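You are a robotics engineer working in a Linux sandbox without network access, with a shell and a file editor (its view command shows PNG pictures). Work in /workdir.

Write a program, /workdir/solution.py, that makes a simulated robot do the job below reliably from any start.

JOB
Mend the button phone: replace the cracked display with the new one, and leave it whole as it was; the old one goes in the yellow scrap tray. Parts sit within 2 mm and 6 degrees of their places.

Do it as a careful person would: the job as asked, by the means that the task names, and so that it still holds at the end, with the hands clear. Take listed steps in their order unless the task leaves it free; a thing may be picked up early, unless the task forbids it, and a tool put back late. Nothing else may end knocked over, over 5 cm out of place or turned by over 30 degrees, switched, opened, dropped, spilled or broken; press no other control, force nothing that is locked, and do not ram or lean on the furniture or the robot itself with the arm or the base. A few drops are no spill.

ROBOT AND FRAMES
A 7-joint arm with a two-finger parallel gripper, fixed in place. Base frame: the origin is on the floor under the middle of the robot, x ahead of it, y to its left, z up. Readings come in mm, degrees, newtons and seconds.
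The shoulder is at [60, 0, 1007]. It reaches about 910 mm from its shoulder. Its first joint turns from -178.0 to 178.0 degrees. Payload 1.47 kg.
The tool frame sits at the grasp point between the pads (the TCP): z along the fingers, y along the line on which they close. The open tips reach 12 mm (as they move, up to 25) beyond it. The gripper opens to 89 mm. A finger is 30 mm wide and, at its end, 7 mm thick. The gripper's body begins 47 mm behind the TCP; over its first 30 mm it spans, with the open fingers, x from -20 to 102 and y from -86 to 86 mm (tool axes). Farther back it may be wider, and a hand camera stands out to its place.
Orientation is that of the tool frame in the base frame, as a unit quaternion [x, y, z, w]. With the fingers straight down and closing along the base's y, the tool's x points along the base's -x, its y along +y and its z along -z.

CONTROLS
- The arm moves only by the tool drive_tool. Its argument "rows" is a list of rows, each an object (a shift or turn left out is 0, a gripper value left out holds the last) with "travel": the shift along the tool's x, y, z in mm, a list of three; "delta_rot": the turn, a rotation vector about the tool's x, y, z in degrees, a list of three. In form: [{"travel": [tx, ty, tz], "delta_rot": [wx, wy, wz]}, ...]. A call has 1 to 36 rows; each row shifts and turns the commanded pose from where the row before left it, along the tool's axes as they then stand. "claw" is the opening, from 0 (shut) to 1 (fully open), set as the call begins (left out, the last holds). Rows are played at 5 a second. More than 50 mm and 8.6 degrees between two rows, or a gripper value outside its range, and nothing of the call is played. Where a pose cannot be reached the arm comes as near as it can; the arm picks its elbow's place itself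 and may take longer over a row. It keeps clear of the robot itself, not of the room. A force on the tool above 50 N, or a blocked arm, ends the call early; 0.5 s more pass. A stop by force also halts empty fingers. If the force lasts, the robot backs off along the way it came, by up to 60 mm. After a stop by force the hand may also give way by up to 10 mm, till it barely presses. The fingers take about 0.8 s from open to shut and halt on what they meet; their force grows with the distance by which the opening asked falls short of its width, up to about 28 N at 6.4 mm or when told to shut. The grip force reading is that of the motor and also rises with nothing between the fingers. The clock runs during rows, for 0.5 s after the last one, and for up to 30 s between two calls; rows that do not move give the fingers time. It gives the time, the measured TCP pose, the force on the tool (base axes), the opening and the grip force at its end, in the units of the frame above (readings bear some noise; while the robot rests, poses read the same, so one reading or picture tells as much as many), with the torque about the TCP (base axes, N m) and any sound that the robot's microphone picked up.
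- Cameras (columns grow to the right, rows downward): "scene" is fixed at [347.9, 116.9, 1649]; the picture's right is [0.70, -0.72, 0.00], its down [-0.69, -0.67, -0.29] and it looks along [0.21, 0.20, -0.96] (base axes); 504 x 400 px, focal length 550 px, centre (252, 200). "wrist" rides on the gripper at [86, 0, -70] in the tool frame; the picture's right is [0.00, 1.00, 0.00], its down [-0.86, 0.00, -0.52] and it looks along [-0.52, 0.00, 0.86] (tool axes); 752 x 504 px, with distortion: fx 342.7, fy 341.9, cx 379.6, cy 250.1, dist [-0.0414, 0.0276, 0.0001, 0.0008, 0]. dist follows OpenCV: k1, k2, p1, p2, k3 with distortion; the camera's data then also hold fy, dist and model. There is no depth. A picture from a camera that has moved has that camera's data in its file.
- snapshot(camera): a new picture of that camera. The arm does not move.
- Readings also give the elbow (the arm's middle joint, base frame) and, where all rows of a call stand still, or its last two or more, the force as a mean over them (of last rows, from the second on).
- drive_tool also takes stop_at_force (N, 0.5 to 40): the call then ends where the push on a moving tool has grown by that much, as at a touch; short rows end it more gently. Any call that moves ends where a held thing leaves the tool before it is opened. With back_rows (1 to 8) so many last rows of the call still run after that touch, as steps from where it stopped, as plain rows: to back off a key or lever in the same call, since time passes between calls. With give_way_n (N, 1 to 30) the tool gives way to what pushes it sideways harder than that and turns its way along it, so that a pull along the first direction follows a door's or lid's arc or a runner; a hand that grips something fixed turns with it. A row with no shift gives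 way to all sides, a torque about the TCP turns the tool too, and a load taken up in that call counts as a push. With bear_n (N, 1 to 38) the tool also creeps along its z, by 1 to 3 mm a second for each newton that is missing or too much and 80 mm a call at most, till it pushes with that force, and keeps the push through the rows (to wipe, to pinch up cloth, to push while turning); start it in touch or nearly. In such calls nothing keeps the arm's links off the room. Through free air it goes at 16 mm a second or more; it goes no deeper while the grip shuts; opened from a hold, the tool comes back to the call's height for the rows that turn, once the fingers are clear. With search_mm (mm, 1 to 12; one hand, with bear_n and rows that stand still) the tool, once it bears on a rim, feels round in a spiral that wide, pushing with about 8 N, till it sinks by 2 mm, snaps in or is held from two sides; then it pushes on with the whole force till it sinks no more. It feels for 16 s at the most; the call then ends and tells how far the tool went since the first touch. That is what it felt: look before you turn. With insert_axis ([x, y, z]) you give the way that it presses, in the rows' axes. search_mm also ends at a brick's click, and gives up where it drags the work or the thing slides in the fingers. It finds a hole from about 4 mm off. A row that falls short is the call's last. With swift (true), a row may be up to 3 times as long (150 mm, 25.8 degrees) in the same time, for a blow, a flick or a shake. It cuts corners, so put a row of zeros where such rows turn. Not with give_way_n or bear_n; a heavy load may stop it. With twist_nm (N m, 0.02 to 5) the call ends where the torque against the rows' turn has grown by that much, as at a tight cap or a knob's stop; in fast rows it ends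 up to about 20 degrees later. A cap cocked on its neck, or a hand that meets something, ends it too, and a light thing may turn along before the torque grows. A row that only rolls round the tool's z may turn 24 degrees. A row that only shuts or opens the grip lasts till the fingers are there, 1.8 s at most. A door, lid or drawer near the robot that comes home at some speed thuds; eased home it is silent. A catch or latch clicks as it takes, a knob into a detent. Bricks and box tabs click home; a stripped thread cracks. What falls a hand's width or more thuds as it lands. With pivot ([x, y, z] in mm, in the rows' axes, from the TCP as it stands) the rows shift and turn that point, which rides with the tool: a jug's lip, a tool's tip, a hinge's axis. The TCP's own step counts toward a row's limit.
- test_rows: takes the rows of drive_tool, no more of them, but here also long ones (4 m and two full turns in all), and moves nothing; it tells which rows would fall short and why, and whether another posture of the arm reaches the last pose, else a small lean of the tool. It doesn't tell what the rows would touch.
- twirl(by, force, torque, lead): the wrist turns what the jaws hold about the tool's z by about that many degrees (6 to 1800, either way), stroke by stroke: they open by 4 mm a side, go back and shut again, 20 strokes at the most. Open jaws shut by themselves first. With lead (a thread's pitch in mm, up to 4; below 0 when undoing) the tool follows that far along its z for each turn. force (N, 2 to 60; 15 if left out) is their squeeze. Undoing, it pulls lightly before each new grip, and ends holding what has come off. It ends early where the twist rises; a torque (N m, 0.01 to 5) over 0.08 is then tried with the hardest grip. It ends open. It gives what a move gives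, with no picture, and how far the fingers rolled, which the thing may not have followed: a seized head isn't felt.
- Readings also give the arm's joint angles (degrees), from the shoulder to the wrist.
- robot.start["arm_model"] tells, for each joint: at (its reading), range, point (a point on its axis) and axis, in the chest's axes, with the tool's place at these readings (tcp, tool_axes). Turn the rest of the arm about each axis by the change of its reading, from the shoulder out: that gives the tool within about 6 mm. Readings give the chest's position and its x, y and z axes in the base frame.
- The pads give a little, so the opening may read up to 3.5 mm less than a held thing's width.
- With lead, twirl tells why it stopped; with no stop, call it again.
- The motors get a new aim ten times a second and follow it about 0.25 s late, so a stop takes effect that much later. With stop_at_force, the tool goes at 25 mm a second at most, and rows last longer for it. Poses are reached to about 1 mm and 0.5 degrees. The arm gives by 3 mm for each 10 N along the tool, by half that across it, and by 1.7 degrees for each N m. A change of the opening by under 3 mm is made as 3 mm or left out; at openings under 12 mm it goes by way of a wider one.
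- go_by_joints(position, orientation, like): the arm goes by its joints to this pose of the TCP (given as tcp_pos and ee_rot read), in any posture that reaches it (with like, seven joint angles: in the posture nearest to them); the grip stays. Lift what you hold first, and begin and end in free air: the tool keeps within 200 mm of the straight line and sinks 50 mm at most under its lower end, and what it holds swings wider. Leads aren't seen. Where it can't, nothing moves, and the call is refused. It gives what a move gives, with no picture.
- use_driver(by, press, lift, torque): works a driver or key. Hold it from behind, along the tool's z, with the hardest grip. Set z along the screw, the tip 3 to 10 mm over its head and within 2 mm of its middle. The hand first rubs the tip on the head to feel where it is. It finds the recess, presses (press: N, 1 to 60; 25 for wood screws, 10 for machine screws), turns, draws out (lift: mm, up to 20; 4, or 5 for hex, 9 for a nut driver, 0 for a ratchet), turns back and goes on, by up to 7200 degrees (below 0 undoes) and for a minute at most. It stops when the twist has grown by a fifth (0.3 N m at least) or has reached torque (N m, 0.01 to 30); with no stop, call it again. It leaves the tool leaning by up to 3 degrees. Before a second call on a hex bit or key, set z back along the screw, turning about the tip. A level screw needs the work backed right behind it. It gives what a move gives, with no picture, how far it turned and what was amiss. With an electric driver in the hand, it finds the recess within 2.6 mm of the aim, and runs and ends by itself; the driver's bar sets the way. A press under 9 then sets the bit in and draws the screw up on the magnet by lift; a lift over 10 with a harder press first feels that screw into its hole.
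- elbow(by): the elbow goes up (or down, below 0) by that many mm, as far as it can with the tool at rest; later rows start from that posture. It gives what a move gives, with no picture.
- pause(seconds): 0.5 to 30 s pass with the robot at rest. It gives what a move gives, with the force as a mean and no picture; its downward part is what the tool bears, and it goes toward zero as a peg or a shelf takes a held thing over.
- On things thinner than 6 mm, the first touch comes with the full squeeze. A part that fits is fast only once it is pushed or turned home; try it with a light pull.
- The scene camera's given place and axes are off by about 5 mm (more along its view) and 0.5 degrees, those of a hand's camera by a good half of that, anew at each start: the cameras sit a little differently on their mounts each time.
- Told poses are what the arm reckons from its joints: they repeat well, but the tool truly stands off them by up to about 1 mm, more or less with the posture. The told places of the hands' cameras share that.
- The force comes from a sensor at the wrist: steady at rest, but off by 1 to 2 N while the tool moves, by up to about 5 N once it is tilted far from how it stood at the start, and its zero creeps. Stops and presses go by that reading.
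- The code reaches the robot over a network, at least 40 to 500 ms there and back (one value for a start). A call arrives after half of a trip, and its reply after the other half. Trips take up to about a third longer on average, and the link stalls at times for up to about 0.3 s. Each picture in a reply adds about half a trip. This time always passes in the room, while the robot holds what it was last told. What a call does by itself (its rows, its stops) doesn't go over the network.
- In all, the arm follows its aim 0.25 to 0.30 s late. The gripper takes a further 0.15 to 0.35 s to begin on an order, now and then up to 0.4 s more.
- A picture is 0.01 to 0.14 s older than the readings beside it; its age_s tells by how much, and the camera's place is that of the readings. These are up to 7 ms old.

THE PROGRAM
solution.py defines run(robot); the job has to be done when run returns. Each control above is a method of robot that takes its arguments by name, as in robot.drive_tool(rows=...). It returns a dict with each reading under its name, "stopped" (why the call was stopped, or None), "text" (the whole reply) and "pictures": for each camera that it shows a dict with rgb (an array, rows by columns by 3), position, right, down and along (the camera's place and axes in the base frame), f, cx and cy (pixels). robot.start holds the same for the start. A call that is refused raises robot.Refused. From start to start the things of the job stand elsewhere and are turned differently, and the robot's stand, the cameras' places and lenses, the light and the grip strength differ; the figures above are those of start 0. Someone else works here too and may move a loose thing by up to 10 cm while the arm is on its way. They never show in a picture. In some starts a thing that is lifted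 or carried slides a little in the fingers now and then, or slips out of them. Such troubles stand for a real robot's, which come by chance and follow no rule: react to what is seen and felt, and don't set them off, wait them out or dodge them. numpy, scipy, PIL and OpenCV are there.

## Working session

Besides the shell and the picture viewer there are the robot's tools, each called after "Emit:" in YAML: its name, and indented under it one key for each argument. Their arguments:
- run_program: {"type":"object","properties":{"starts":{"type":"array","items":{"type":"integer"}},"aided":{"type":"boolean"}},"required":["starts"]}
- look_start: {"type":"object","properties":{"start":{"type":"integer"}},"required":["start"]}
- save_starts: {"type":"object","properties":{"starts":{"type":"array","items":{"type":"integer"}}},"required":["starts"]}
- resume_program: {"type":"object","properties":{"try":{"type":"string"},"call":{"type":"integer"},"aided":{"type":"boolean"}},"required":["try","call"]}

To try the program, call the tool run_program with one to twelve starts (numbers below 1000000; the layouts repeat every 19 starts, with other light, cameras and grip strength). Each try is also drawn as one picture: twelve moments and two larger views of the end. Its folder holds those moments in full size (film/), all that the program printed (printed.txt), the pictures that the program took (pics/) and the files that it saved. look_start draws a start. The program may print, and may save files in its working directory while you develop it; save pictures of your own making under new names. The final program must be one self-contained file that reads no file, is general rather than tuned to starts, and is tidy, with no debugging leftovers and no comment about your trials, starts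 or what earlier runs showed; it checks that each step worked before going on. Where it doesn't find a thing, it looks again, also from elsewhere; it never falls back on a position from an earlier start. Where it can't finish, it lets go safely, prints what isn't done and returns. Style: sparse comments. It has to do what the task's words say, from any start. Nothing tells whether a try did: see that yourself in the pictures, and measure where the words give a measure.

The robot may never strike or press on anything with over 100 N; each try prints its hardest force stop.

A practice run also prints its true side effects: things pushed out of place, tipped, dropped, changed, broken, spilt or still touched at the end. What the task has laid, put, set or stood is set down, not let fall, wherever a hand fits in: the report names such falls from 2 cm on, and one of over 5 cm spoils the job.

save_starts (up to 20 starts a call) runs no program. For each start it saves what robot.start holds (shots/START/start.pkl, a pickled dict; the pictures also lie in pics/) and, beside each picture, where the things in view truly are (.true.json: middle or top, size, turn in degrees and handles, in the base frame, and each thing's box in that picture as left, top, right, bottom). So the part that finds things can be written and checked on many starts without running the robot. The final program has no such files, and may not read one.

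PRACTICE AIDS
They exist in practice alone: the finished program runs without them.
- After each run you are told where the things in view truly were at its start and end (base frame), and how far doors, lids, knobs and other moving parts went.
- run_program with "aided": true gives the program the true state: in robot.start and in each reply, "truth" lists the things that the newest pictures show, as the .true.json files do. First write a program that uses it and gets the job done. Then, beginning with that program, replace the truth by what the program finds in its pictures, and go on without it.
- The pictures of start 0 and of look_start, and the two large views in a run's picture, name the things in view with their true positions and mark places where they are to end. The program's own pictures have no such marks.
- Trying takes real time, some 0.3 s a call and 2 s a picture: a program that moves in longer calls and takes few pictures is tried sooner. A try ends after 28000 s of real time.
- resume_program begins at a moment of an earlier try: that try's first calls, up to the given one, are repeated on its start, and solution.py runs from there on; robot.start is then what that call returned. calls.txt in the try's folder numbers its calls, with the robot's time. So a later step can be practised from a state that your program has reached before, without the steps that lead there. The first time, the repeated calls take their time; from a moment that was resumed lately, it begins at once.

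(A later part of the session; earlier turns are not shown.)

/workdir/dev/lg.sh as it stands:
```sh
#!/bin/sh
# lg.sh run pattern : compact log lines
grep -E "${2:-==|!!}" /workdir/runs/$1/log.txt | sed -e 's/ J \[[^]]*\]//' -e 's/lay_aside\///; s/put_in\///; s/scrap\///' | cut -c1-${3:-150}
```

Emit:
run_program:
  starts: [45,46,47,48,49,50,51,52,53,54,55,57]
  aided: true

```text
start 45: the program ran to its end; ended at 524 s after 280 calls; force stops 0; side effects: none; picture: runs/030_start45/film.png
truly, at the start (base frame, mm): new display middle [605.0, 359.0, 753.0], turned -53.0 degrees; display bezel middle [511.0, 469.0, 769.0], turned -45.0 degrees; keypad middle [476.0, 433.0, 771.0], turned -45.0 degrees; front cover middle [494.0, 451.0, 768.0], turned -45.0 degrees; cracked display middle [509.0, 466.0, 768.0], turned -45.0 degrees; yellow scrap tray top [381.0, 564.0, 744.0], turned -45.0 degrees
truly, at the end (base frame, mm): new display middle [508.0, 466.0, 768.0], turned -45.0 degrees; display bezel middle [512.0, 469.0, 768.0], turned -45.0 degrees; keypad middle [476.0, 433.0, 771.0], turned -45.0 degrees; front cover middle [494.0, 451.0, 768.0], turned -45.0 degrees; cracked display middle [381.0, 565.0, 746.0], turned -26.0 degrees; yellow scrap tray top [381.0, 564.0, 744.0], turned -45.0 degrees; display rest middle [584.0, 295.0, 745.0], turned -53.0 degrees; scrap tray middle [381.0, 564.0, 751.0], turned -45.0 degrees; button phone leaflet middle [655.0, 587.0, 873.0], turned -44.0 degrees; round cell middle [737.0, 209.0, 776.0], turned -45.0 degrees; torch lens middle [667.0, 122.0, 746.0], turned -45.0 degrees; round cell middle [764.0, 236.0, 776.0], turned -45.0 degrees; round cell middle [762.0, 184.0, 776.0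], turned -45.0 degrees; round cell middle [789.0, 211.0, 776.0], turned -45.0 degrees
Trying again: the bezel did not go into its place.
Trying again: the earpiece slipped out.

start 46: the program ran to its end; ended at 402 s after 214 calls; force stops 0; side effects: none; picture: runs/030_start46/film.png
truly, at the start (base frame, mm): new display middle [607.0, 226.0, 753.0], turned -53.0 degrees; display bezel middle [511.0, 328.0, 769.0], turned -45.0 degrees; keypad middle [476.0, 292.0, 771.0], turned -45.0 degrees; front cover middle [494.0, 310.0, 768.0], turned -45.0 degrees; cracked display middle [508.0, 325.0, 768.0], turned -45.0 degrees; yellow scrap tray top [380.0, 423.0, 744.0], turned -45.0 degrees; scrap tray middle [380.0, 423.0, 751.0], turned -45.0 degrees; button phone leaflet middle [637.0, 436.0, 873.0], turned -44.0 degrees; display rest middle [586.0, 163.0, 745.0], turned -53.0 degrees
truly, at the end (base frame, mm): new display middle [508.0, 324.0, 768.0], turned -45.0 degrees; display bezel middle [512.0, 328.0, 769.0], turned -45.0 degrees; keypad middle [475.0, 291.0, 771.0], turned -45.0 degrees; front cover middle [494.0, 310.0, 768.0], turned -45.0 degrees; cracked display middle [385.0, 419.0, 746.0], turned -34.0 degrees; yellow scrap tray top [381.0, 423.0, 744.0], turned -45.0 degrees; display rest middle [586.0, 163.0, 745.0], turned -53.0 degrees; scrap tray middle [381.0, 423.0, 751.0], turned -45.0 degrees; button phone leaflet middle [637.0, 436.0, 873.0], turned -44.0 degrees; round cell middle [737.0, 68.0, 776.0], turned -45.0 degrees; torch lens middle [667.0, -19.0, 746.0], turned -45.0 degrees; round cell middle [764.0, 95.0, 776.0], turned -45.0 degrees; round cell middle [762.0, 42.0, 776.0], turned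 -45.0 degrees; round cell middle [789.0, 69.0, 776.0], turned -45.0 degrees

start 47: the program ran to its end; ended at 400 s after 228 calls; force stops 0; side effects: none; picture: runs/030_start47/film.png
truly, at the start (base frame, mm): new display middle [635.0, 186.0, 753.0], turned -43.0 degrees; display bezel middle [547.0, 292.0, 769.0], turned -45.0 degrees; keypad middle [511.0, 256.0, 771.0], turned -45.0 degrees; front cover middle [529.0, 274.0, 768.0], turned -45.0 degrees; cracked display middle [544.0, 289.0, 768.0], turned -45.0 degrees; yellow scrap tray top [416.0, 387.0, 744.0], turned -45.0 degrees; scrap tray middle [416.0, 387.0, 751.0], turned -45.0 degrees
truly, at the end (base frame, mm): new display middle [544.0, 289.0, 768.0], turned -45.0 degrees; display bezel middle [547.0, 292.0, 769.0], turned -45.0 degrees; keypad middle [511.0, 256.0, 771.0], turned -45.0 degrees; front cover middle [529.0, 274.0, 768.0], turned -45.0 degrees; cracked display middle [414.0, 385.0, 746.0], turned -39.0 degrees; yellow scrap tray top [416.0, 387.0, 744.0], turned -45.0 degrees; scrap tray middle [416.0, 387.0, 751.0], turned -45.0 degrees; display rest middle [626.0, 120.0, 745.0], turned -43.0 degrees; button phone leaflet middle [663.0, 408.0, 873.0], turned -45.0 degrees; round cell middle [772.0, 32.0, 776.0], turned -45.0 degrees; torch lens middle [702.0, -55.0, 746.0], turned -45.0 degrees; round cell middle [799.0, 59.0, 776.0], turned -45.0 degrees; round cell middle [798.0, 7.0, 776.0], turned -45.0 degrees; round cell middle [824.0, 34.0, 776.0], turned -45.0 degrees

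start 48: the program ran to its end; ended at 452 s after 213 calls; force stops 0; side effects: none; picture: runs/030_start48/film.png
truly, at the start (base frame, mm): new display middle [747.0, 224.0, 753.0], turned -43.0 degrees; display bezel middle [653.0, 327.0, 769.0], turned -45.0 degrees; keypad middle [617.0, 292.0, 771.0], turned -45.0 degrees; front cover middle [635.0, 310.0, 768.0], turned -45.0 degrees; cracked display middle [650.0, 324.0, 768.0], turned -45.0 degrees; yellow scrap tray top [522.0, 423.0, 744.0], turned -45.0 degrees
truly, at the end (base frame, mm): new display middle [650.0, 325.0, 768.0], turned -45.0 degrees; display bezel middle [653.0, 327.0, 769.0], turned -45.0 degrees; keypad middle [617.0, 291.0, 771.0], turned -45.0 degrees; front cover middle [635.0, 310.0, 768.0], turned -45.0 degrees; cracked display middle [522.0, 423.0, 746.0], turned -43.0 degrees; yellow scrap tray top [522.0, 423.0, 744.0], turned -45.0 degrees; scrap tray middle [522.0, 423.0, 751.0], turned -45.0 degrees; display rest middle [738.0, 158.0, 745.0], turned -43.0 degrees; button phone leaflet middle [785.0, 439.0, 873.0], turned -43.0 degrees; round cell middle [878.0, 68.0, 776.0], turned -45.0 degrees; torch lens middle [808.0, -19.0, 746.0], turned -45.0 degrees; round cell middle [905.0, 95.0, 776.0], turned -45.0 degrees; round cell middle [904.0, 42.0, 776.0], turned -45.0 degrees; round cell middle [931.0, 69.0, 776.0], turned -45.0 degrees

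start 49: the program ran to its end; ended at 385 s after 222 calls; force stops 0; side effects: none; picture: runs/030_start49/film.png
truly, at the start (base frame, mm): new display middle [668.0, 280.0, 753.0], turned -39.0 degrees; display bezel middle [618.0, 363.0, 769.0], turned -45.0 degrees; keypad middle [582.0, 327.0, 771.0], turned -45.0 degrees; front cover middle [600.0, 345.0, 768.0], turned -45.0 degrees; cracked display middle [615.0, 360.0, 768.0], turned -45.0 degrees; yellow scrap tray top [487.0, 458.0, 744.0], turned -45.0 degrees; display rest middle [663.0, 213.0, 745.0], turned -39.0 degrees; torch lens middle [773.0, 16.0, 746.0], turned -45.0 degrees
truly, at the end (base frame, mm): new display middle [614.0, 360.0, 768.0], turned -45.0 degrees; display bezel middle [618.0, 363.0, 769.0], turned -45.0 degrees; keypad middle [582.0, 327.0, 771.0], turned -45.0 degrees; front cover middle [600.0, 345.0, 768.0], turned -45.0 degrees; cracked display middle [487.0, 459.0, 746.0], turned -39.0 degrees; yellow scrap tray top [487.0, 458.0, 744.0], turned -45.0 degrees; display rest middle [663.0, 213.0, 745.0], turned -39.0 degrees; scrap tray middle [487.0, 458.0, 751.0], turned -45.0 degrees; button phone leaflet middle [768.0, 459.0, 873.0], turned -42.0 degrees; round cell middle [843.0, 103.0, 776.0], turned -45.0 degrees; torch lens middle [773.0, 16.0, 746.0], turned -45.0 degrees; round cell middle [870.0, 130.0, 776.0], turned -45.0 degrees; round cell middle [868.0, 78.0, 776.0], turned -45.0 degrees; round cell middle [895.0, 104.0, 776.0], turned -45.0 degrees

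start 50: the program ran to its end; ended at 408 s after 206 calls; force stops 0; side effects: none; picture: runs/030_start50/film.png
truly, at the start (base frame, mm): new display middle [661.0, 295.0, 753.0], turned -61.0 degrees; display bezel middle [582.0, 398.0, 769.0], turned -45.0 degrees; keypad middle [546.0, 362.0, 771.0], turned -45.0 degrees; front cover middle [564.0, 380.0, 768.0], turned -45.0 degrees; cracked display middle [579.0, 395.0, 768.0], turned -45.0 degrees; yellow scrap tray top [451.0, 493.0, 744.0], turned -45.0 degrees
truly, at the end (base frame, mm): new display middle [579.0, 395.0, 768.0], turned -45.0 degrees; display bezel middle [582.0, 398.0, 769.0], turned -45.0 degrees; keypad middle [546.0, 362.0, 771.0], turned -45.0 degrees; front cover middle [564.0, 380.0, 768.0], turned -45.0 degrees; cracked display middle [450.0, 492.0, 746.0], turned -35.0 degrees; yellow scrap tray top [451.0, 493.0, 744.0], turned -45.0 degrees; display rest middle [631.0, 235.0, 745.0], turned -61.0 degrees; scrap tray middle [451.0, 493.0, 751.0], turned -45.0 degrees; button phone leaflet middle [719.0, 513.0, 873.0], turned -47.0 degrees; round cell middle [808.0, 138.0, 776.0], turned -45.0 degrees; torch lens middle [738.0, 51.0, 746.0], turned -45.0 degrees; round cell middle [834.0, 165.0, 776.0], turned -45.0 degrees; round cell middle [833.0, 113.0, 776.0], turned -45.0 degrees; round cell middle [860.0, 140.0, 776.0], turned -45.0 degrees

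start 51: the program ran to its end; ended at 381 s after 202 calls; force stops 0; side effects: none; picture: runs/030_start51/film.png
truly, at the start (base frame, mm): new display middle [610.0, 129.0, 753.0], turned -39.0 degrees; display bezel middle [511.0, 257.0, 769.0], turned -45.0 degrees; keypad middle [476.0, 221.0, 771.0], turned -45.0 degrees; front cover middle [494.0, 239.0, 768.0], turned -45.0 degrees; cracked display middle [508.0, 254.0, 768.0], turned -45.0 degrees; yellow scrap tray top [380.0, 352.0, 744.0], turned -45.0 degrees; torch lens middle [667.0, -90.0, 746.0], turned -45.0 degrees; display rest middle [605.0, 63.0, 745.0], turned -39.0 degrees; port cover middle [716.0, -139.0, 744.0], turned -45.0 degrees; round cell middle [737.0, -3.0, 776.0], turned -45.0 degrees
truly, at the end (base frame, mm): new display middle [508.0, 254.0, 768.0], turned -45.0 degrees; display bezel middle [511.0, 257.0, 769.0], turned -45.0 degrees; keypad middle [475.0, 221.0, 771.0], turned -45.0 degrees; front cover middle [494.0, 239.0, 768.0], turned -45.0 degrees; cracked display middle [381.0, 352.0, 746.0], turned -39.0 degrees; yellow scrap tray top [380.0, 352.0, 744.0], turned -45.0 degrees; scrap tray middle [380.0, 352.0, 751.0], turned -45.0 degrees; display rest middle [605.0, 63.0, 745.0], turned -39.0 degrees; button phone leaflet middle [654.0, 365.0, 873.0], turned -42.0 degrees; round cell middle [737.0, -3.0, 776.0], turned -45.0 degrees; torch lens middle [667.0, -90.0, 746.0], turned -45.0 degrees; round cell middle [764.0, 24.0, 776.0], turned -45.0 degrees; round cell middle [762.0, -28.0, 776.0], turned -45.0 degrees; round cell middle [789.0, -2.0, 776.0], turned -45.0 degrees

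start 52: the program ran to its end; ended at 403 s after 212 calls; force stops 0; side effects: none; picture: runs/030_start52/film.png
truly, at the start (base frame, mm): new display middle [645.0, 302.0, 753.0], turned -59.0 degrees; display bezel middle [547.0, 434.0, 769.0], turned -45.0 degrees; keypad middle [511.0, 398.0, 771.0], turned -45.0 degrees; front cover middle [529.0, 416.0, 768.0], turned -45.0 degrees; cracked display middle [544.0, 431.0, 768.0], turned -45.0 degrees; yellow scrap tray top [435.0, 456.0, 744.0], turned 137.0 degrees; scrap tray middle [435.0, 456.0, 751.0], turned 137.0 degrees; display rest middle [618.0, 241.0, 745.0], turned -59.0 degrees; button phone leaflet middle [692.0, 536.0, 873.0], turned -42.0 degrees; round cell middle [772.0, 174.0, 776.0], turned -45.0 degrees
truly, at the end (base frame, mm): new display middle [544.0, 431.0, 768.0], turned -45.0 degrees; display bezel middle [547.0, 434.0, 769.0], turned -45.0 degrees; keypad middle [510.0, 398.0, 771.0], turned -45.0 degrees; front cover middle [529.0, 416.0, 768.0], turned -45.0 degrees; cracked display middle [437.0, 453.0, 746.0], turned -36.0 degrees; yellow scrap tray top [435.0, 456.0, 744.0], turned 137.0 degrees; scrap tray middle [435.0, 456.0, 751.0], turned 137.0 degrees; display rest middle [618.0, 241.0, 745.0], turned -59.0 degrees; button phone leaflet middle [692.0, 536.0, 873.0], turned -42.0 degrees; round cell middle [772.0, 174.0, 776.0], turned -45.0 degrees; torch lens middle [702.0, 87.0, 746.0], turned -45.0 degrees; round cell middle [799.0, 201.0, 776.0], turned -45.0 degrees; round cell middle [798.0, 148.0, 776.0], turned -45.0 degrees; round cell middle [824.0, 175.0, 776.0], turned -45.0 degrees

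start 53: the program ran to its end; ended at 441 s after 216 calls; force stops 0; side effects: none; picture: runs/030_start53/film.png
truly, at the start (base frame, mm): new display middle [715.0, 225.0, 753.0], turned -56.0 degrees; display bezel middle [618.0, 363.0, 769.0], turned -45.0 degrees; keypad middle [582.0, 327.0, 771.0], turned -45.0 degrees; front cover middle [600.0, 345.0, 768.0], turned -45.0 degrees; cracked display middle [615.0, 360.0, 768.0], turned -45.0 degrees; yellow scrap tray top [487.0, 458.0, 744.0], turned -45.0 degrees
truly, at the end (base frame, mm): new display middle [614.0, 360.0, 768.0], turned -45.0 degrees; display bezel middle [618.0, 363.0, 769.0], turned -45.0 degrees; keypad middle [581.0, 327.0, 771.0], turned -45.0 degrees; front cover middle [600.0, 345.0, 768.0], turned -45.0 degrees; cracked display middle [488.0, 455.0, 746.0], turned -39.0 degrees; yellow scrap tray top [486.0, 459.0, 744.0], turned -45.0 degrees; scrap tray middle [486.0, 459.0, 751.0], turned -45.0 degrees; display rest middle [691.0, 162.0, 745.0], turned -56.0 degrees; button phone leaflet middle [755.0, 481.0, 873.0], turned -47.0 degrees; round cell middle [843.0, 103.0, 776.0], turned -45.0 degrees; torch lens middle [773.0, 16.0, 746.0], turned -45.0 degrees; round cell middle [870.0, 130.0, 776.0], turned -45.0 degrees; round cell middle [868.0, 78.0, 776.0], turned -45.0 degrees; round cell middle [895.0, 104.0, 776.0], turned -45.0 degrees

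start 54: the program ran to its end; ended at 395 s after 213 calls; force stops 0; side effects: none; picture: runs/030_start54/film.png
truly, at the start (base frame, mm): new display middle [665.0, 335.0, 753.0], turned -37.0 degrees; display bezel middle [618.0, 433.0, 769.0], turned -45.0 degrees; keypad middle [582.0, 398.0, 771.0], turned -45.0 degrees; front cover middle [600.0, 416.0, 768.0], turned -45.0 degrees; cracked display middle [615.0, 430.0, 768.0], turned -45.0 degrees; yellow scrap tray top [487.0, 529.0, 744.0], turned -45.0 degrees
truly, at the end (base frame, mm): new display middle [615.0, 431.0, 768.0], turned -45.0 degrees; display bezel middle [618.0, 434.0, 769.0], turned -45.0 degrees; keypad middle [582.0, 397.0, 771.0], turned -45.0 degrees; front cover middle [600.0, 416.0, 768.0], turned -45.0 degrees; cracked display middle [487.0, 528.0, 746.0], turned -35.0 degrees; yellow scrap tray top [487.0, 529.0, 744.0], turned -45.0 degrees; display rest middle [663.0, 269.0, 745.0], turned -37.0 degrees; scrap tray middle [487.0, 529.0, 751.0], turned -45.0 degrees; button phone leaflet middle [792.0, 506.0, 873.0], turned -43.0 degrees; round cell middle [843.0, 174.0, 776.0], turned -45.0 degrees; torch lens middle [773.0, 87.0, 746.0], turned -45.0 degrees; round cell middle [870.0, 201.0, 776.0], turned -45.0 degrees; round cell middle [868.0, 148.0, 776.0], turned -45.0 degrees; round cell middle [895.0, 175.0, 776.0], turned -45.0 degrees

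start 55: the program ran to its end; ended at 402 s after 204 calls; force stops 0; side effects: none; picture: runs/030_start55/film.png
truly, at the start (base frame, mm): new display middle [573.0, 355.0, 753.0], turned -34.0 degrees; display bezel middle [511.0, 469.0, 769.0], turned -45.0 degrees; keypad middle [476.0, 433.0, 771.0], turned -45.0 degrees; front cover middle [494.0, 451.0, 768.0], turned -45.0 degrees; cracked display middle [509.0, 466.0, 768.0], turned -45.0 degrees; yellow scrap tray top [381.0, 564.0, 744.0], turned -45.0 degrees; display rest middle [573.0, 288.0, 745.0], turned -34.0 degrees; scrap tray middle [381.0, 564.0, 751.0], turned -45.0 degrees; button phone leaflet middle [619.0, 612.0, 873.0], turned -46.0 degrees
truly, at the end (base frame, mm): new display middle [509.0, 466.0, 768.0], turned -45.0 degrees; display bezel middle [512.0, 469.0, 769.0], turned -45.0 degrees; keypad middle [475.0, 433.0, 771.0], turned -45.0 degrees; front cover middle [494.0, 451.0, 768.0], turned -45.0 degrees; cracked display middle [381.0, 565.0, 746.0], turned -26.0 degrees; yellow scrap tray top [381.0, 564.0, 744.0], turned -45.0 degrees; display rest middle [573.0, 288.0, 745.0], turned -34.0 degrees; scrap tray middle [381.0, 564.0, 751.0], turned -45.0 degrees; button phone leaflet middle [619.0, 612.0, 873.0], turned -46.0 degrees; round cell middle [737.0, 209.0, 776.0], turned -45.0 degrees; torch lens middle [667.0, 122.0, 746.0], turned -45.0 degrees; round cell middle [764.0, 236.0, 776.0], turned -45.0 degrees; round cell middle [762.0, 184.0, 776.0], turned -45.0 degrees; round cell middle [789.0, 211.0, 776.0], turned -45.0 degrees

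start 57: the program ran to its end; ended at 416 s after 206 calls; force stops 0; side effects: none; picture: runs/030_start57/film.png
truly, at the start (base frame, mm): new display middle [689.0, 223.0, 753.0], turned -58.0 degrees; display bezel middle [582.0, 327.0, 769.0], turned -45.0 degrees; keypad middle [546.0, 292.0, 771.0], turned -45.0 degrees; front cover middle [564.0, 310.0, 768.0], turned -45.0 degrees; cracked display middle [579.0, 324.0, 768.0], turned -45.0 degrees; yellow scrap tray top [451.0, 423.0, 744.0], turned -45.0 degrees; scrap tray middle [451.0, 423.0, 751.0], turned -45.0 degrees; button phone leaflet middle [678.0, 492.0, 873.0], turned -46.0 degrees
truly, at the end (base frame, mm): new display middle [579.0, 324.0, 768.0], turned -45.0 degrees; display bezel middle [582.0, 327.0, 769.0], turned -45.0 degrees; keypad middle [546.0, 291.0, 771.0], turned -45.0 degrees; front cover middle [564.0, 310.0, 768.0], turned -45.0 degrees; cracked display middle [451.0, 425.0, 746.0], turned -39.0 degrees; yellow scrap tray top [451.0, 423.0, 744.0], turned -45.0 degrees; scrap tray middle [451.0, 423.0, 751.0], turned -45.0 degrees; display rest middle [663.0, 162.0, 745.0], turned -58.0 degrees; button phone leaflet middle [678.0, 492.0, 873.0], turned -46.0 degrees; round cell middle [808.0, 68.0, 776.0], turned -45.0 degrees; round cell middle [834.0, 95.0, 776.0], turned -45.0 degrees; round cell middle [833.0, 42.0, 776.0], turned -45.0 degrees; round cell middle [860.0, 69.0, 776.0], turned -45.0 degrees
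```

```bash
cd /workdir/dev && ls && wc -l p*.py && ./lg.sh 030_start45 "." 200 | head -150
```

```text
V0.pkl
ba.py
base.py
build.sh
draw.py
drops.py
e1.py
e2.py
e3.py
e4.py
e5.py
e6.py
e7.py
ed.py
final.py
fing.py
fing2.py
geo.py
geo2.py
hooks.py
jr.py
k2.py
kin.py
lay.py
lg.sh
mk.py
mo.py
o1.py
old
ortho.py
p1_head.py
p2_shapes.py
p3_view.py
p4_find.py
p5_arm.py
p6_job.py
pnp.py
rv.py
show.py
state.tmp
t1.py
t2.py
t3.py
t4.py
t5.py
t6.py
t7.py
t8.py
t9.py
x0.npy
x1.py
x2.py
x3.py
x4.py
xs.py
   52 p1_head.py
   77 p2_shapes.py
   77 p3_view.py
  140 p4_find.py
  115 p5_arm.py
  544 p6_job.py
   28 pnp.py
 1033 total
      truth new display [605.0 359.0 753.0 -53.0] 0
      truth display bezel [511.0 469.0 769.0 -45.0] 0
      truth keypad [476.0 433.0 771.0 -45.0] 0
      truth front cover [494.0 451.0 768.0 -45.0] 0
      truth cracked display [509.0 466.0 768.0 -45.0] 0
   v1 find_phone:search PHONE 0.93 [489.17 446.97 760.85 -0.15 -0.13 -44.61] hand [-100.43 386.07 -297.15 0.03 -0.09 45.51] [0.93 0.93 0.77 0.77 0.25]
2 8s find_phone/confirm_phone [475.8 432.5 930.4 -0.2 -0.2 -39.9] F [0.1 0.0 0.0] w 88.7 0.1
3 11s find_phone/confirm_phone [389.6 390.1 931.6 0.0 0.3 -36.3] F [-0.1 -0.2 -0.1] w 88.7 0.1
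4 12s find_phone/confirm_phone [389.8 390.0 931.5 0.0 0.3 -36.3] F [0.1 -0.2 0.1] w 88.7 0.2
      truth scrap tray [381.0 564.0 751.0 -45.0] 0
      truth display rest [584.0 295.0 745.0 -53.0] 0
      truth button phone leaflet [655.0 587.0 873.0 -44.0] 0
      truth torch lens [667.0 122.0 746.0 -45.0] 0
6 14s find_phone/confirm_phone [389.8 390.0 931.6 0.0 0.3 -36.3] F [0.0 -0.1 0.0] w 70.0 0.1
8 16s find_phone/confirm_phone [389.8 390.0 931.6 0.0 0.3 -36.3] F [0.0 -0.1 0.0] w 52.0 0.1
10 18s find_phone/confirm_phone [389.8 390.0 931.6 0.0 0.3 -36.3] F [0.1 -0.1 0.1] w 36.0 0.0
12 20s find_phone/confirm_phone [389.8 390.0 931.6 0.0 0.3 -36.3] F [0.0 0.0 0.1] w 24.0 0.1
14 25s find_phone/confirm_phone [389.8 390.0 931.6 0.0 0.3 -36.3] F [0.0 0.0 0.1] w 88.7 0.1
      MOUNT True [0.14 -84.66 69.31]
15 27s find_phone/confirm_phone [468.5 425.5 870.5 0.4 -0.1 -44.5] F [0.0 -0.1 0.0] w 88.7 0.1
   v7 find_phone/confirm_phone:search PHONE 0.92 [494.40 451.00 765.97 0.06 -0.09 -44.96] hand [0.77 35.60 -104.78 -0.31 -0.14 -0.50] [0.92 0.64 0.20 0.19 0.13]
== STEP lay_aside front cover
17 30s seek_room [-0.3 -36.5 104.5 0.4 0.1 0.5] F [0.0 -0.1 0.0] w 88.7 0.1
18 32s seek_room/travel [-0.9 -36.3 190.5 0.4 0.1 0.5] F [0.1 0.0 -0.1] w 88.7 0.1
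19 35s seek_room/travel [-50.2 -114.9 190.3 0.0 0.0 10.8] F [0.0 0.0 0.0] w 88.7 0.1
21 38s find/travel [-0.4 -0.0 189.6 0.1 -0.3 -0.1] F [0.1 -0.3 0.0] w 88.7 0.2
22 40s find/travel [-0.0 -1.1 52.3 -0.2 0.3 -0.0] F [0.0 0.0 0.1] w 88.7 0.2
23 42s find [0.1 -1.1 52.4 -0.2 0.3 -0.0] F [0.0 -0.1 0.2] w 70.7 0.0
   v9 find COVER 0.97 [-0.11 -0.19 -4.12 -0.11 0.08 -0.07] hand [0.10 1.17 -56.55 0.12 -0.27 -0.06] 
25 45s pick [0.1 -1.1 52.4 -0.2 0.3 -0.0] F [0.0 -0.1 0.0] w 58.8 0.1
26 47s pick [0.2 0.2 27.1 -0.1 -0.2 -0.0] F [0.1 -0.1 0.2] w 58.8 0.0
27 49s pick [-0.4 0.1 27.0 -0.2 -0.2 -0.0] F [0.0 -0.2 0.0] w 58.8 0.0
28 50s pick [0.1 -0.2 26.6 -0.2 -0.2 -0.0] F [0.1 -0.2 0.1] w 58.8 0.0
      truth earpiece [-0.3 47.8 6.0 -0.0] 0
   v10 pick COVER 0.99 [-0.10 -0.17 -4.23 -0.16 -0.07 -0.07] hand [-0.25 0.15 -30.86 0.03 0.10 -0.06] 
30 53s pick [-0.2 -0.2 21.3 -0.2 -0.2 -0.0] F [0.0 0.0 0.1] w 58.8 0.0
   v11 pick COVER 1.00 [-0.17 -0.33 -4.13 -0.11 0.01 -0.08] hand [-0.03 -0.03 -25.46 0.09 0.18 -0.07] 
32 55s pick/close_on [-0.2 -0.1 21.8 0.4 -0.2 -0.0] F [0.6 0.3 0.7] w 48.8 22.9
33 58s pick/lift [-0.3 -0.1 44.5 0.3 -0.2 -0.0] F [0.1 -0.1 -0.1] w 48.8 22.6 heard: pop
      truth front cover [-1.0 -1.0 25.0 -0.0] 0
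   v12 pick/watch COVER 0.82 [-0.23 -0.44 18.61 -0.13 0.22 -0.04] hand [-0.05 -0.42 -25.92 -0.41 0.46 -0.03] 
35 65s carry/travel [-0.3 -129.6 45.8 -0.1 0.3 -0.0] F [0.2 0.0 0.0] w 48.8 22.4
36 70s carry/travel [-99.5 -129.6 45.4 0.0 -0.3 -0.0] F [0.1 -0.1 -0.2] w 48.8 22.6
      truth front cover [-99.4 -130.3 23.0 -0.0] 2
   v13 watch COVER 0.80 [-99.40 -130.34 16.36 -2.22 -0.17 -0.04] hand [-0.02 -0.73 -29.06 -2.24 0.08 -0.02] 
38 76s set_down [-99.0 -129.3 5.3 -0.0 -0.1 -0.0] F [0.0 0.1 0.4] w 48.8 22.9 TOUCH
39 78s open_hand [-99.1 -129.3 5.3 0.0 -0.3 -0.0] F [0.1 -0.1 0.0] w 58.5 0.0
== STEP lay_aside keypad
40 80s rise [-98.9 -129.5 50.9 0.0 -0.3 -0.0] F [0.1 0.1 -0.2] w 58.5 0.1
41 81s seek_room [-98.9 -129.5 50.9 0.0 -0.3 -0.0] F [0.1 -0.1 -0.1] w 88.7 0.0
42 84s seek_room/travel [-98.8 -130.0 189.9 0.0 -0.3 -0.0] F [0.2 0.0 -0.1] w 88.7 0.0
43 86s seek_room/travel [-50.1 -114.2 190.0 -0.2 0.2 10.9] F [0.1 0.0 0.0] w 88.7 0.1
      truth front cover [-99.4 -130.3 -20.0 -0.0] 0
45 89s find/travel [-0.2 -28.7 189.9 -0.0 -0.1 -0.0] F [0.1 -0.1 0.0] w 88.7 0.1
46 92s find/travel [0.5 -29.8 51.8 -0.0 -0.1 -0.0] F [0.1 0.1 0.2] w 88.7 0.1
47 94s find [0.5 -29.8 52.0 -0.0 -0.1 -0.0] F [0.1 0.2 0.2] w 62.1 0.0
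   v15 find KEYPAD 0.87 [-0.04 -26.02 0.19 -0.42 0.17 -0.14] hand [-0.68 3.87 -51.84 -0.38 0.27 -0.13] 
49 96s pick [0.5 -29.8 52.0 -0.0 -0.1 -0.0] F [0.2 0.2 0.2] w 50.0 0.0
50 98s pick [-0.2 -29.5 30.5 -0.0 -0.1 -0.0] F [0.1 0.1 0.1] w 50.0 0.1
   v16 pick KEYPAD 0.84 [-0.24 -26.04 -0.07 -0.36 -0.11 -0.15] hand [-0.06 3.47 -30.59 -0.32 -0.00 -0.14] 
52 101s pick [-0.2 -29.1 24.5 0.0 0.4 -0.0] F [0.0 -0.1 0.0] w 50.0 0.1
   v17 pick KEYPAD 0.80 [-0.08 -25.51 -0.37 -0.05 -0.09 -0.23] hand [0.31 3.54 -24.90 -0.07 -0.45 -0.22] 
54 103s pick/close_on [-0.2 -29.1 24.5 0.0 0.4 -0.0] F [0.0 -0.2 0.0] w 40.0 9.3
55 105s pick/lift [-0.2 -29.6 36.2 0.0 0.4 -0.0] F [0.0 -0.1 -0.3] w 40.0 9.7
      truth keypad [-1.0 -26.4 16.0 -0.0] 0
   v18 pick/watch KEYPAD 0.89 [-0.28 -25.85 11.13 0.06 -0.00 -0.20] hand [0.04 3.69 -25.10 0.03 -0.36 -0.19] 
57 111s carry/travel [-0.2 -133.8 35.5 0.1 -0.0 -0.0] F [0.3 -0.1 0.0] w 40.0 9.7
      truth keypad [-0.4 -130.4 15.0 -0.0] 0
      truth port cover [423.9 -110.9 -22.0 -0.0] 0
   v19 watch KEYPAD 0.92 [-0.17 -130.09 10.48 0.18 -0.41 -0.23] hand [0.05 3.65 -25.05 0.07 -0.36 -0.22] 
59 116s set_down [-0.5 -133.4 -1.2 0.1 -0.0 -0.0] F [0.2 -0.1 0.6] w 40.0 9.3 TOUCH
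60 118s open_hand [-0.5 -133.4 -1.2 0.1 -0.0 -0.0] F [0.1 -0.1 0.1] w 49.6 0.1
== STEP lay_aside bezel
61 120s rise [-0.7 -133.2 50.7 0.1 -0.0 -0.0] F [0.2 -0.1 0.1] w 49.6 0.1
62 123s find/travel [-0.2 27.5 51.0 0.1 -0.0 0.1] F [0.0 -0.3 0.1] w 49.6 0.0
63 125s find [-0.1 27.5 51.1 0.1 -0.0 0.1] F [0.0 -0.1 0.1] w 59.7 0.1
      truth keypad [-1.8 -130.4 -21.0 -0.0] 0
   v20 find BEZEL 0.96 [-0.04 24.88 -0.14 -0.54 -0.33 0.02] hand [-0.03 -2.72 -51.27 -0.65 -0.29 -0.07] 
65 127s pick [-0.1 27.5 51.1 0.1 -0.0 0.1] F [-0.1 -0.1 0.1] w 47.6 0.1
66 129s pick [0.6 27.6 30.0 0.1 -0.0 -0.0] F [0.0 0.0 0.1] w 47.6 0.1
67 131s pick [0.2 27.6 30.4 0.1 -0.0 -0.0] F [0.3 0.1 0.0] w 47.6 0.1
   v21 pick BEZEL 0.96 [0.12 25.05 0.06 -0.25 0.04 -0.16] hand [-0.06 -2.58 -30.36 -0.36 0.09 -0.15] 
69 133s pick [-0.3 27.4 24.4 0.1 -0.0 -0.0] F [0.1 0.0 0.0] w 47.6 0.0
   v22 pick BEZEL 0.96 [-0.10 24.98 -0.17 -0.17 0.09 -0.12] hand [0.15 -2.50 -24.59 -0.28 0.13 -0.11] 
71 136s pick/close_on [-0.3 27.4 24.4 0.1 -0.0 -0.0] F [0.1 0.0 0.0] w 36.7 8.2
72 137s pick/lift [-0.1 27.3 29.2 0.1 -0.0 -0.0] F [-0.1 -0.2 -0.1] w 36.7 7.3
      truth display bezel [-1.0 24.5 7.0 -0.0] 0
      truth earpiece [-1.0 47.1 10.0 -0.0] 0
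      truth cracked display [-1.0 20.2 2.0 -0.0] 0
   v23 pick/watch BEZEL 0.94 [-0.14 24.87 4.48 0.19 0.02 -0.12] hand [-0.03 -2.47 -24.74 0.08 0.07 -0.11] 
74 141s carry/travel [-0.4 -29.8 29.7 -0.3 -0.1 -0.0] F [0.3 0.0 0.0] w 36.7 7.5
      truth display bezel [-0.3 -32.8 8.0 -0.0] 0
      truth earpiece [-1.0 -9.5 11.0 -0.0] 0
   v24 watch BEZEL 0.94 [-0.35 -32.39 5.01 -0.06 0.10 -0.15] hand [-0.03 -2.49 -24.73 0.24 0.22 -0.14] 
76 144s set_down [-0.0 -29.4 24.5 -0.3 -0.0 -0.0] F [-0.2 -0.1 0.5] w 36.7 8.3 TOUCH
77 146s open_hand [0.0 -29.3 24.5 -0.3 -0.0 -0.0] F [-0.1 0.0 0.1] w 46.4 0.2
78 148s find/travel [-0.4 -29.8 50.9 -0.3 -0.0 -0.0] F [0.1 -0.1 0.0] w 46.4 0.1
79 149s find/travel [0.0 -29.3 50.8 0.3 0.0 -0.0] F [0.1 -0.1 -0.1] w 46.4 0.0
80 151s find [0.1 -29.4 50.7 0.3 0.0 -0.0] F [0.1 0.0 0.0] w 59.7 0.1
      truth display bezel [-0.3 -32.8 2.0 -0.0] 0
      truth earpiece [-0.3 -10.2 5.0 -0.0] 0
   v25 find BEZEL 0.97 [0.16 -32.30 -0.47 -0.07 0.19 -0.05] hand [0.06 -3.11 -51.18 -0.33 0.17 -0.04] 
   v25 check_earpiece/pocket_filled BEZEL 0.97 [0.16 -32.31 -0.47 -0.07 0.19 -0.06] hand [0.06 -3.11 -51.18 -0.33 0.17 -0.04] 
   v25 check_earpiece/pocket_filled EARPIECE 0.86 [0.10 -9.00 3.25 2.60 0.43 -0.03] hand [-0.00 20.21 -47.56 2.35 0.41 -0.02] 
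== POCKET True
== STEP scrap cracked display
   v26 seek_tray:search TRAY 0.65 [-156.68 -4.77 -29.33 -0.00 -0.24 -179.54] hand [-156.78 24.26 -80.22 0.02 -0.64 -179.53] [0.65 0.56 0.47 0.47 0.43]
83 154s seek_tray/lookouts [0.1 -29.4 50.7 0.3 0.0 -0.0] F [0.1 -0.1 -0.1] w 88.4 0.0
84 157s seek_tray/lookouts/travel [0.6 -29.1 111.2 0.3 0.0 -0.0] F [0.1 0.0 0.0] w 88.4 0.0
85 160s seek_tray/lookouts/travel [-157.1 -4.1 109.5 -0.1 0.0 19.1] F [0.0 0.0 0.0] w 88.4 0.0
   v27 seek_tray/see_tray:search TRAY 0.91 [-159.98 1.30 -30.84 -0.17 0.19 179.85] hand [-0.86 6.27 -140.36 -0.19 0.04 160.78] [0.91 0.85 0.47 0.46 0.46]
87 164s find/travel [0.6 19.1 108.9 -0.1 0.0 -0.0] F [0.1 0.1 0.1] w 88.4 0.1
88 166s find/travel [-0.6 19.5 52.0 -0.1 0.0 -0.0] F [0.3 -0.1 0.0] w 88.4 0.1
89 168s find [-0.6 19.5 52.1 -0.1 0.0 -0.0] F [0.2 -0.2 0.0] w 55.6 0.0
   v28 find DISPLAY 0.98 [-0.09 20.82 -0.18 0.09 -0.19 -0.10] hand [0.51 1.40 -52.30 0.20 -0.23 -0.09] 
      streaks 0.521
91 170s pick [-0.6 19.5 52.1 -0.1 0.0 -0.0] F [0.0 0.0 0.0] w 43.5 0.0
92 172s pick [0.4 20.3 30.0 -0.1 0.0 -0.0] F [0.0 0.0 0.1] w 43.5 0.0
93 174s pick [-0.1 20.2 30.3 -0.1 0.0 -0.0] F [0.2 0.0 0.0] w 43.5 0.1
   v29 pick DISPLAY 0.98 [-0.26 21.23 -0.24 0.04 -0.00 -0.15] hand [-0.10 1.07 -30.56 0.14 -0.05 -0.14] 
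95 176s pick [0.1 20.1 23.0 0.0 0.0 -0.5] F [0.1 0.0 0.1] w 43.5 0.1
96 178s pick [0.4 20.1 23.5 0.0 0.0 -0.5] F [0.1 0.1 0.1] w 43.5 0.0
   v30 pick DISPLAY 0.98 [0.14 21.24 -0.71 0.10 -0.16 -0.11] hand [-0.23 1.09 -24.24 0.10 -0.16 0.41] 
98 180s pick/close_on [-0.2 20.3 24.3 0.0 0.1 -0.5] F [-0.1 0.6 1.6] w 34.0 8.4
99 182s pick/lift [-0.1 20.1 36.1 0.0 0.0 -0.5] F [0.1 0.0 -0.2] w 34.0 8.2
      truth cracked display [-1.0 20.2 13.0 -0.0] 0
   v31 pick/watch DISPLAY 0.96 [-0.04 20.86 11.37 0.10 -0.39 -0.24] hand [0.01 0.71 -24.76 0.11 -0.39 0.28] 
101 190s carry/travel [-159.8 0.1 35.1 0.3 0.0 19.0] F [0.2 0.0 -0.1] w 34.0 8.3
      truth cracked display [-160.1 -0.2 13.0 19.0] 0
   v32 watch DISPLAY 0.90 [-160.09 0.95 10.35 0.64 -0.39 19.23] hand [-0.00 0.78 -24.78 0.31 -0.46 0.26] 
   v32 see_tray:search TRAY 0.89 [-160.43 0.03 -25.80 0.20 0.08 -0.09] hand [-0.64 -0.15 -60.93 -0.05 0.02 -19.06] [0.89 0.89 0.49 0.49 0.12]
103 197s set_down [-159.5 0.5 2.2 0.3 0.0 19.0] F [0.1 0.0 0.3] w 34.0 8.1 TOUCH
104 199s open_hand [-159.6 0.5 2.2 0.3 0.0 19.0] F [0.1 0.1 0.0] w 43.5 0.0
105 201s find/travel [-159.9 0.3 51.6 0.3 0.0 19.0] F [0.1 0.0 -0.3] w 43.5 0.0
106 202s find/travel [-159.2 0.7 50.2 -0.2 0.1 19.5] F [0.1 0.0 -0.1] w 43.5 0.0
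107 204s find [-159.3 0.6 50.1 -0.2 0.1 19.5] F [0.0 0.0 0.0] w 55.6 0.0
      truth cracked display [-160.8 0.5 -20.0 19.0] 0
   v33 find DISPLAY 0.96 [-160.05 1.05 -22.74 0.02 -0.03 19.18] hand [-0.39 0.91 -72.86 0.21 -0.15 -0.30] 
      streaks 0.628
   v33 see_tray:search TRAY 0.87 [-160.36 -0.26 -25.78 0.00 -0.23 179.92] hand [-1.11 -0.21 -75.91 -0.16 -0.51 160.44] [0.87 0.87 0.87 0.50 0.50]
== STEP put_in new display
109 207s seek/lookouts [-159.3 0.6 50.1 -0.2 0.1 19.5] F [0.1 0.1 0.0] w 88.4 0.0
110 209s seek/lookouts/travel [-159.3 0.6 111.0 -0.2 0.1 19.5] F [0.2 0.1 -0.1] w 88.4 0.1
111 213s seek/lookouts/travel [129.7 -0.1 110.0 0.4 -0.0 0.1] F [0.1 0.2 -0.1] w 88.4 0.0
   v34 seek/spot:search DISPLAY 0.92 [143.59 12.78 -15.17 0.19 -0.93 -8.01] hand [13.88 12.05 -125.29 -0.17 -0.93 -8.14] [0.92 0.89 0.70 0.45 0.36]
   v34 seek/spot:search DISPLAY 0.91 [143.58 12.72 -15.06 0.12 -1.04 -8.00] hand [13.88 11.99 -125.17 -0.25 -1.04 -8.14] [0.91 0.70 0.65 0.46 0.40]
   v34 seek/spot:search DISPLAY 0.90 [143.57 12.63 -14.94 0.16 -1.16 -8.00] hand [13.87 11.90 -125.05 -0.20 -1.16 -8.13] [0.90 0.68 0.52 0.51 0.40]
   v34 seek/spot:search DISPLAY 0.90 [143.57 12.60 -14.87 0.09 -1.14 -7.99] hand [13.86 11.87 -124.98 -0.28 -1.14 -8.13] [0.90 0.52 0.51 0.42 0.41]
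      streaks 0.031
113 218s find/travel [143.5 12.1 110.2 -0.2 -0.2 -8.2] F [0.0 0.0 0.1] w 88.4 0.1
```

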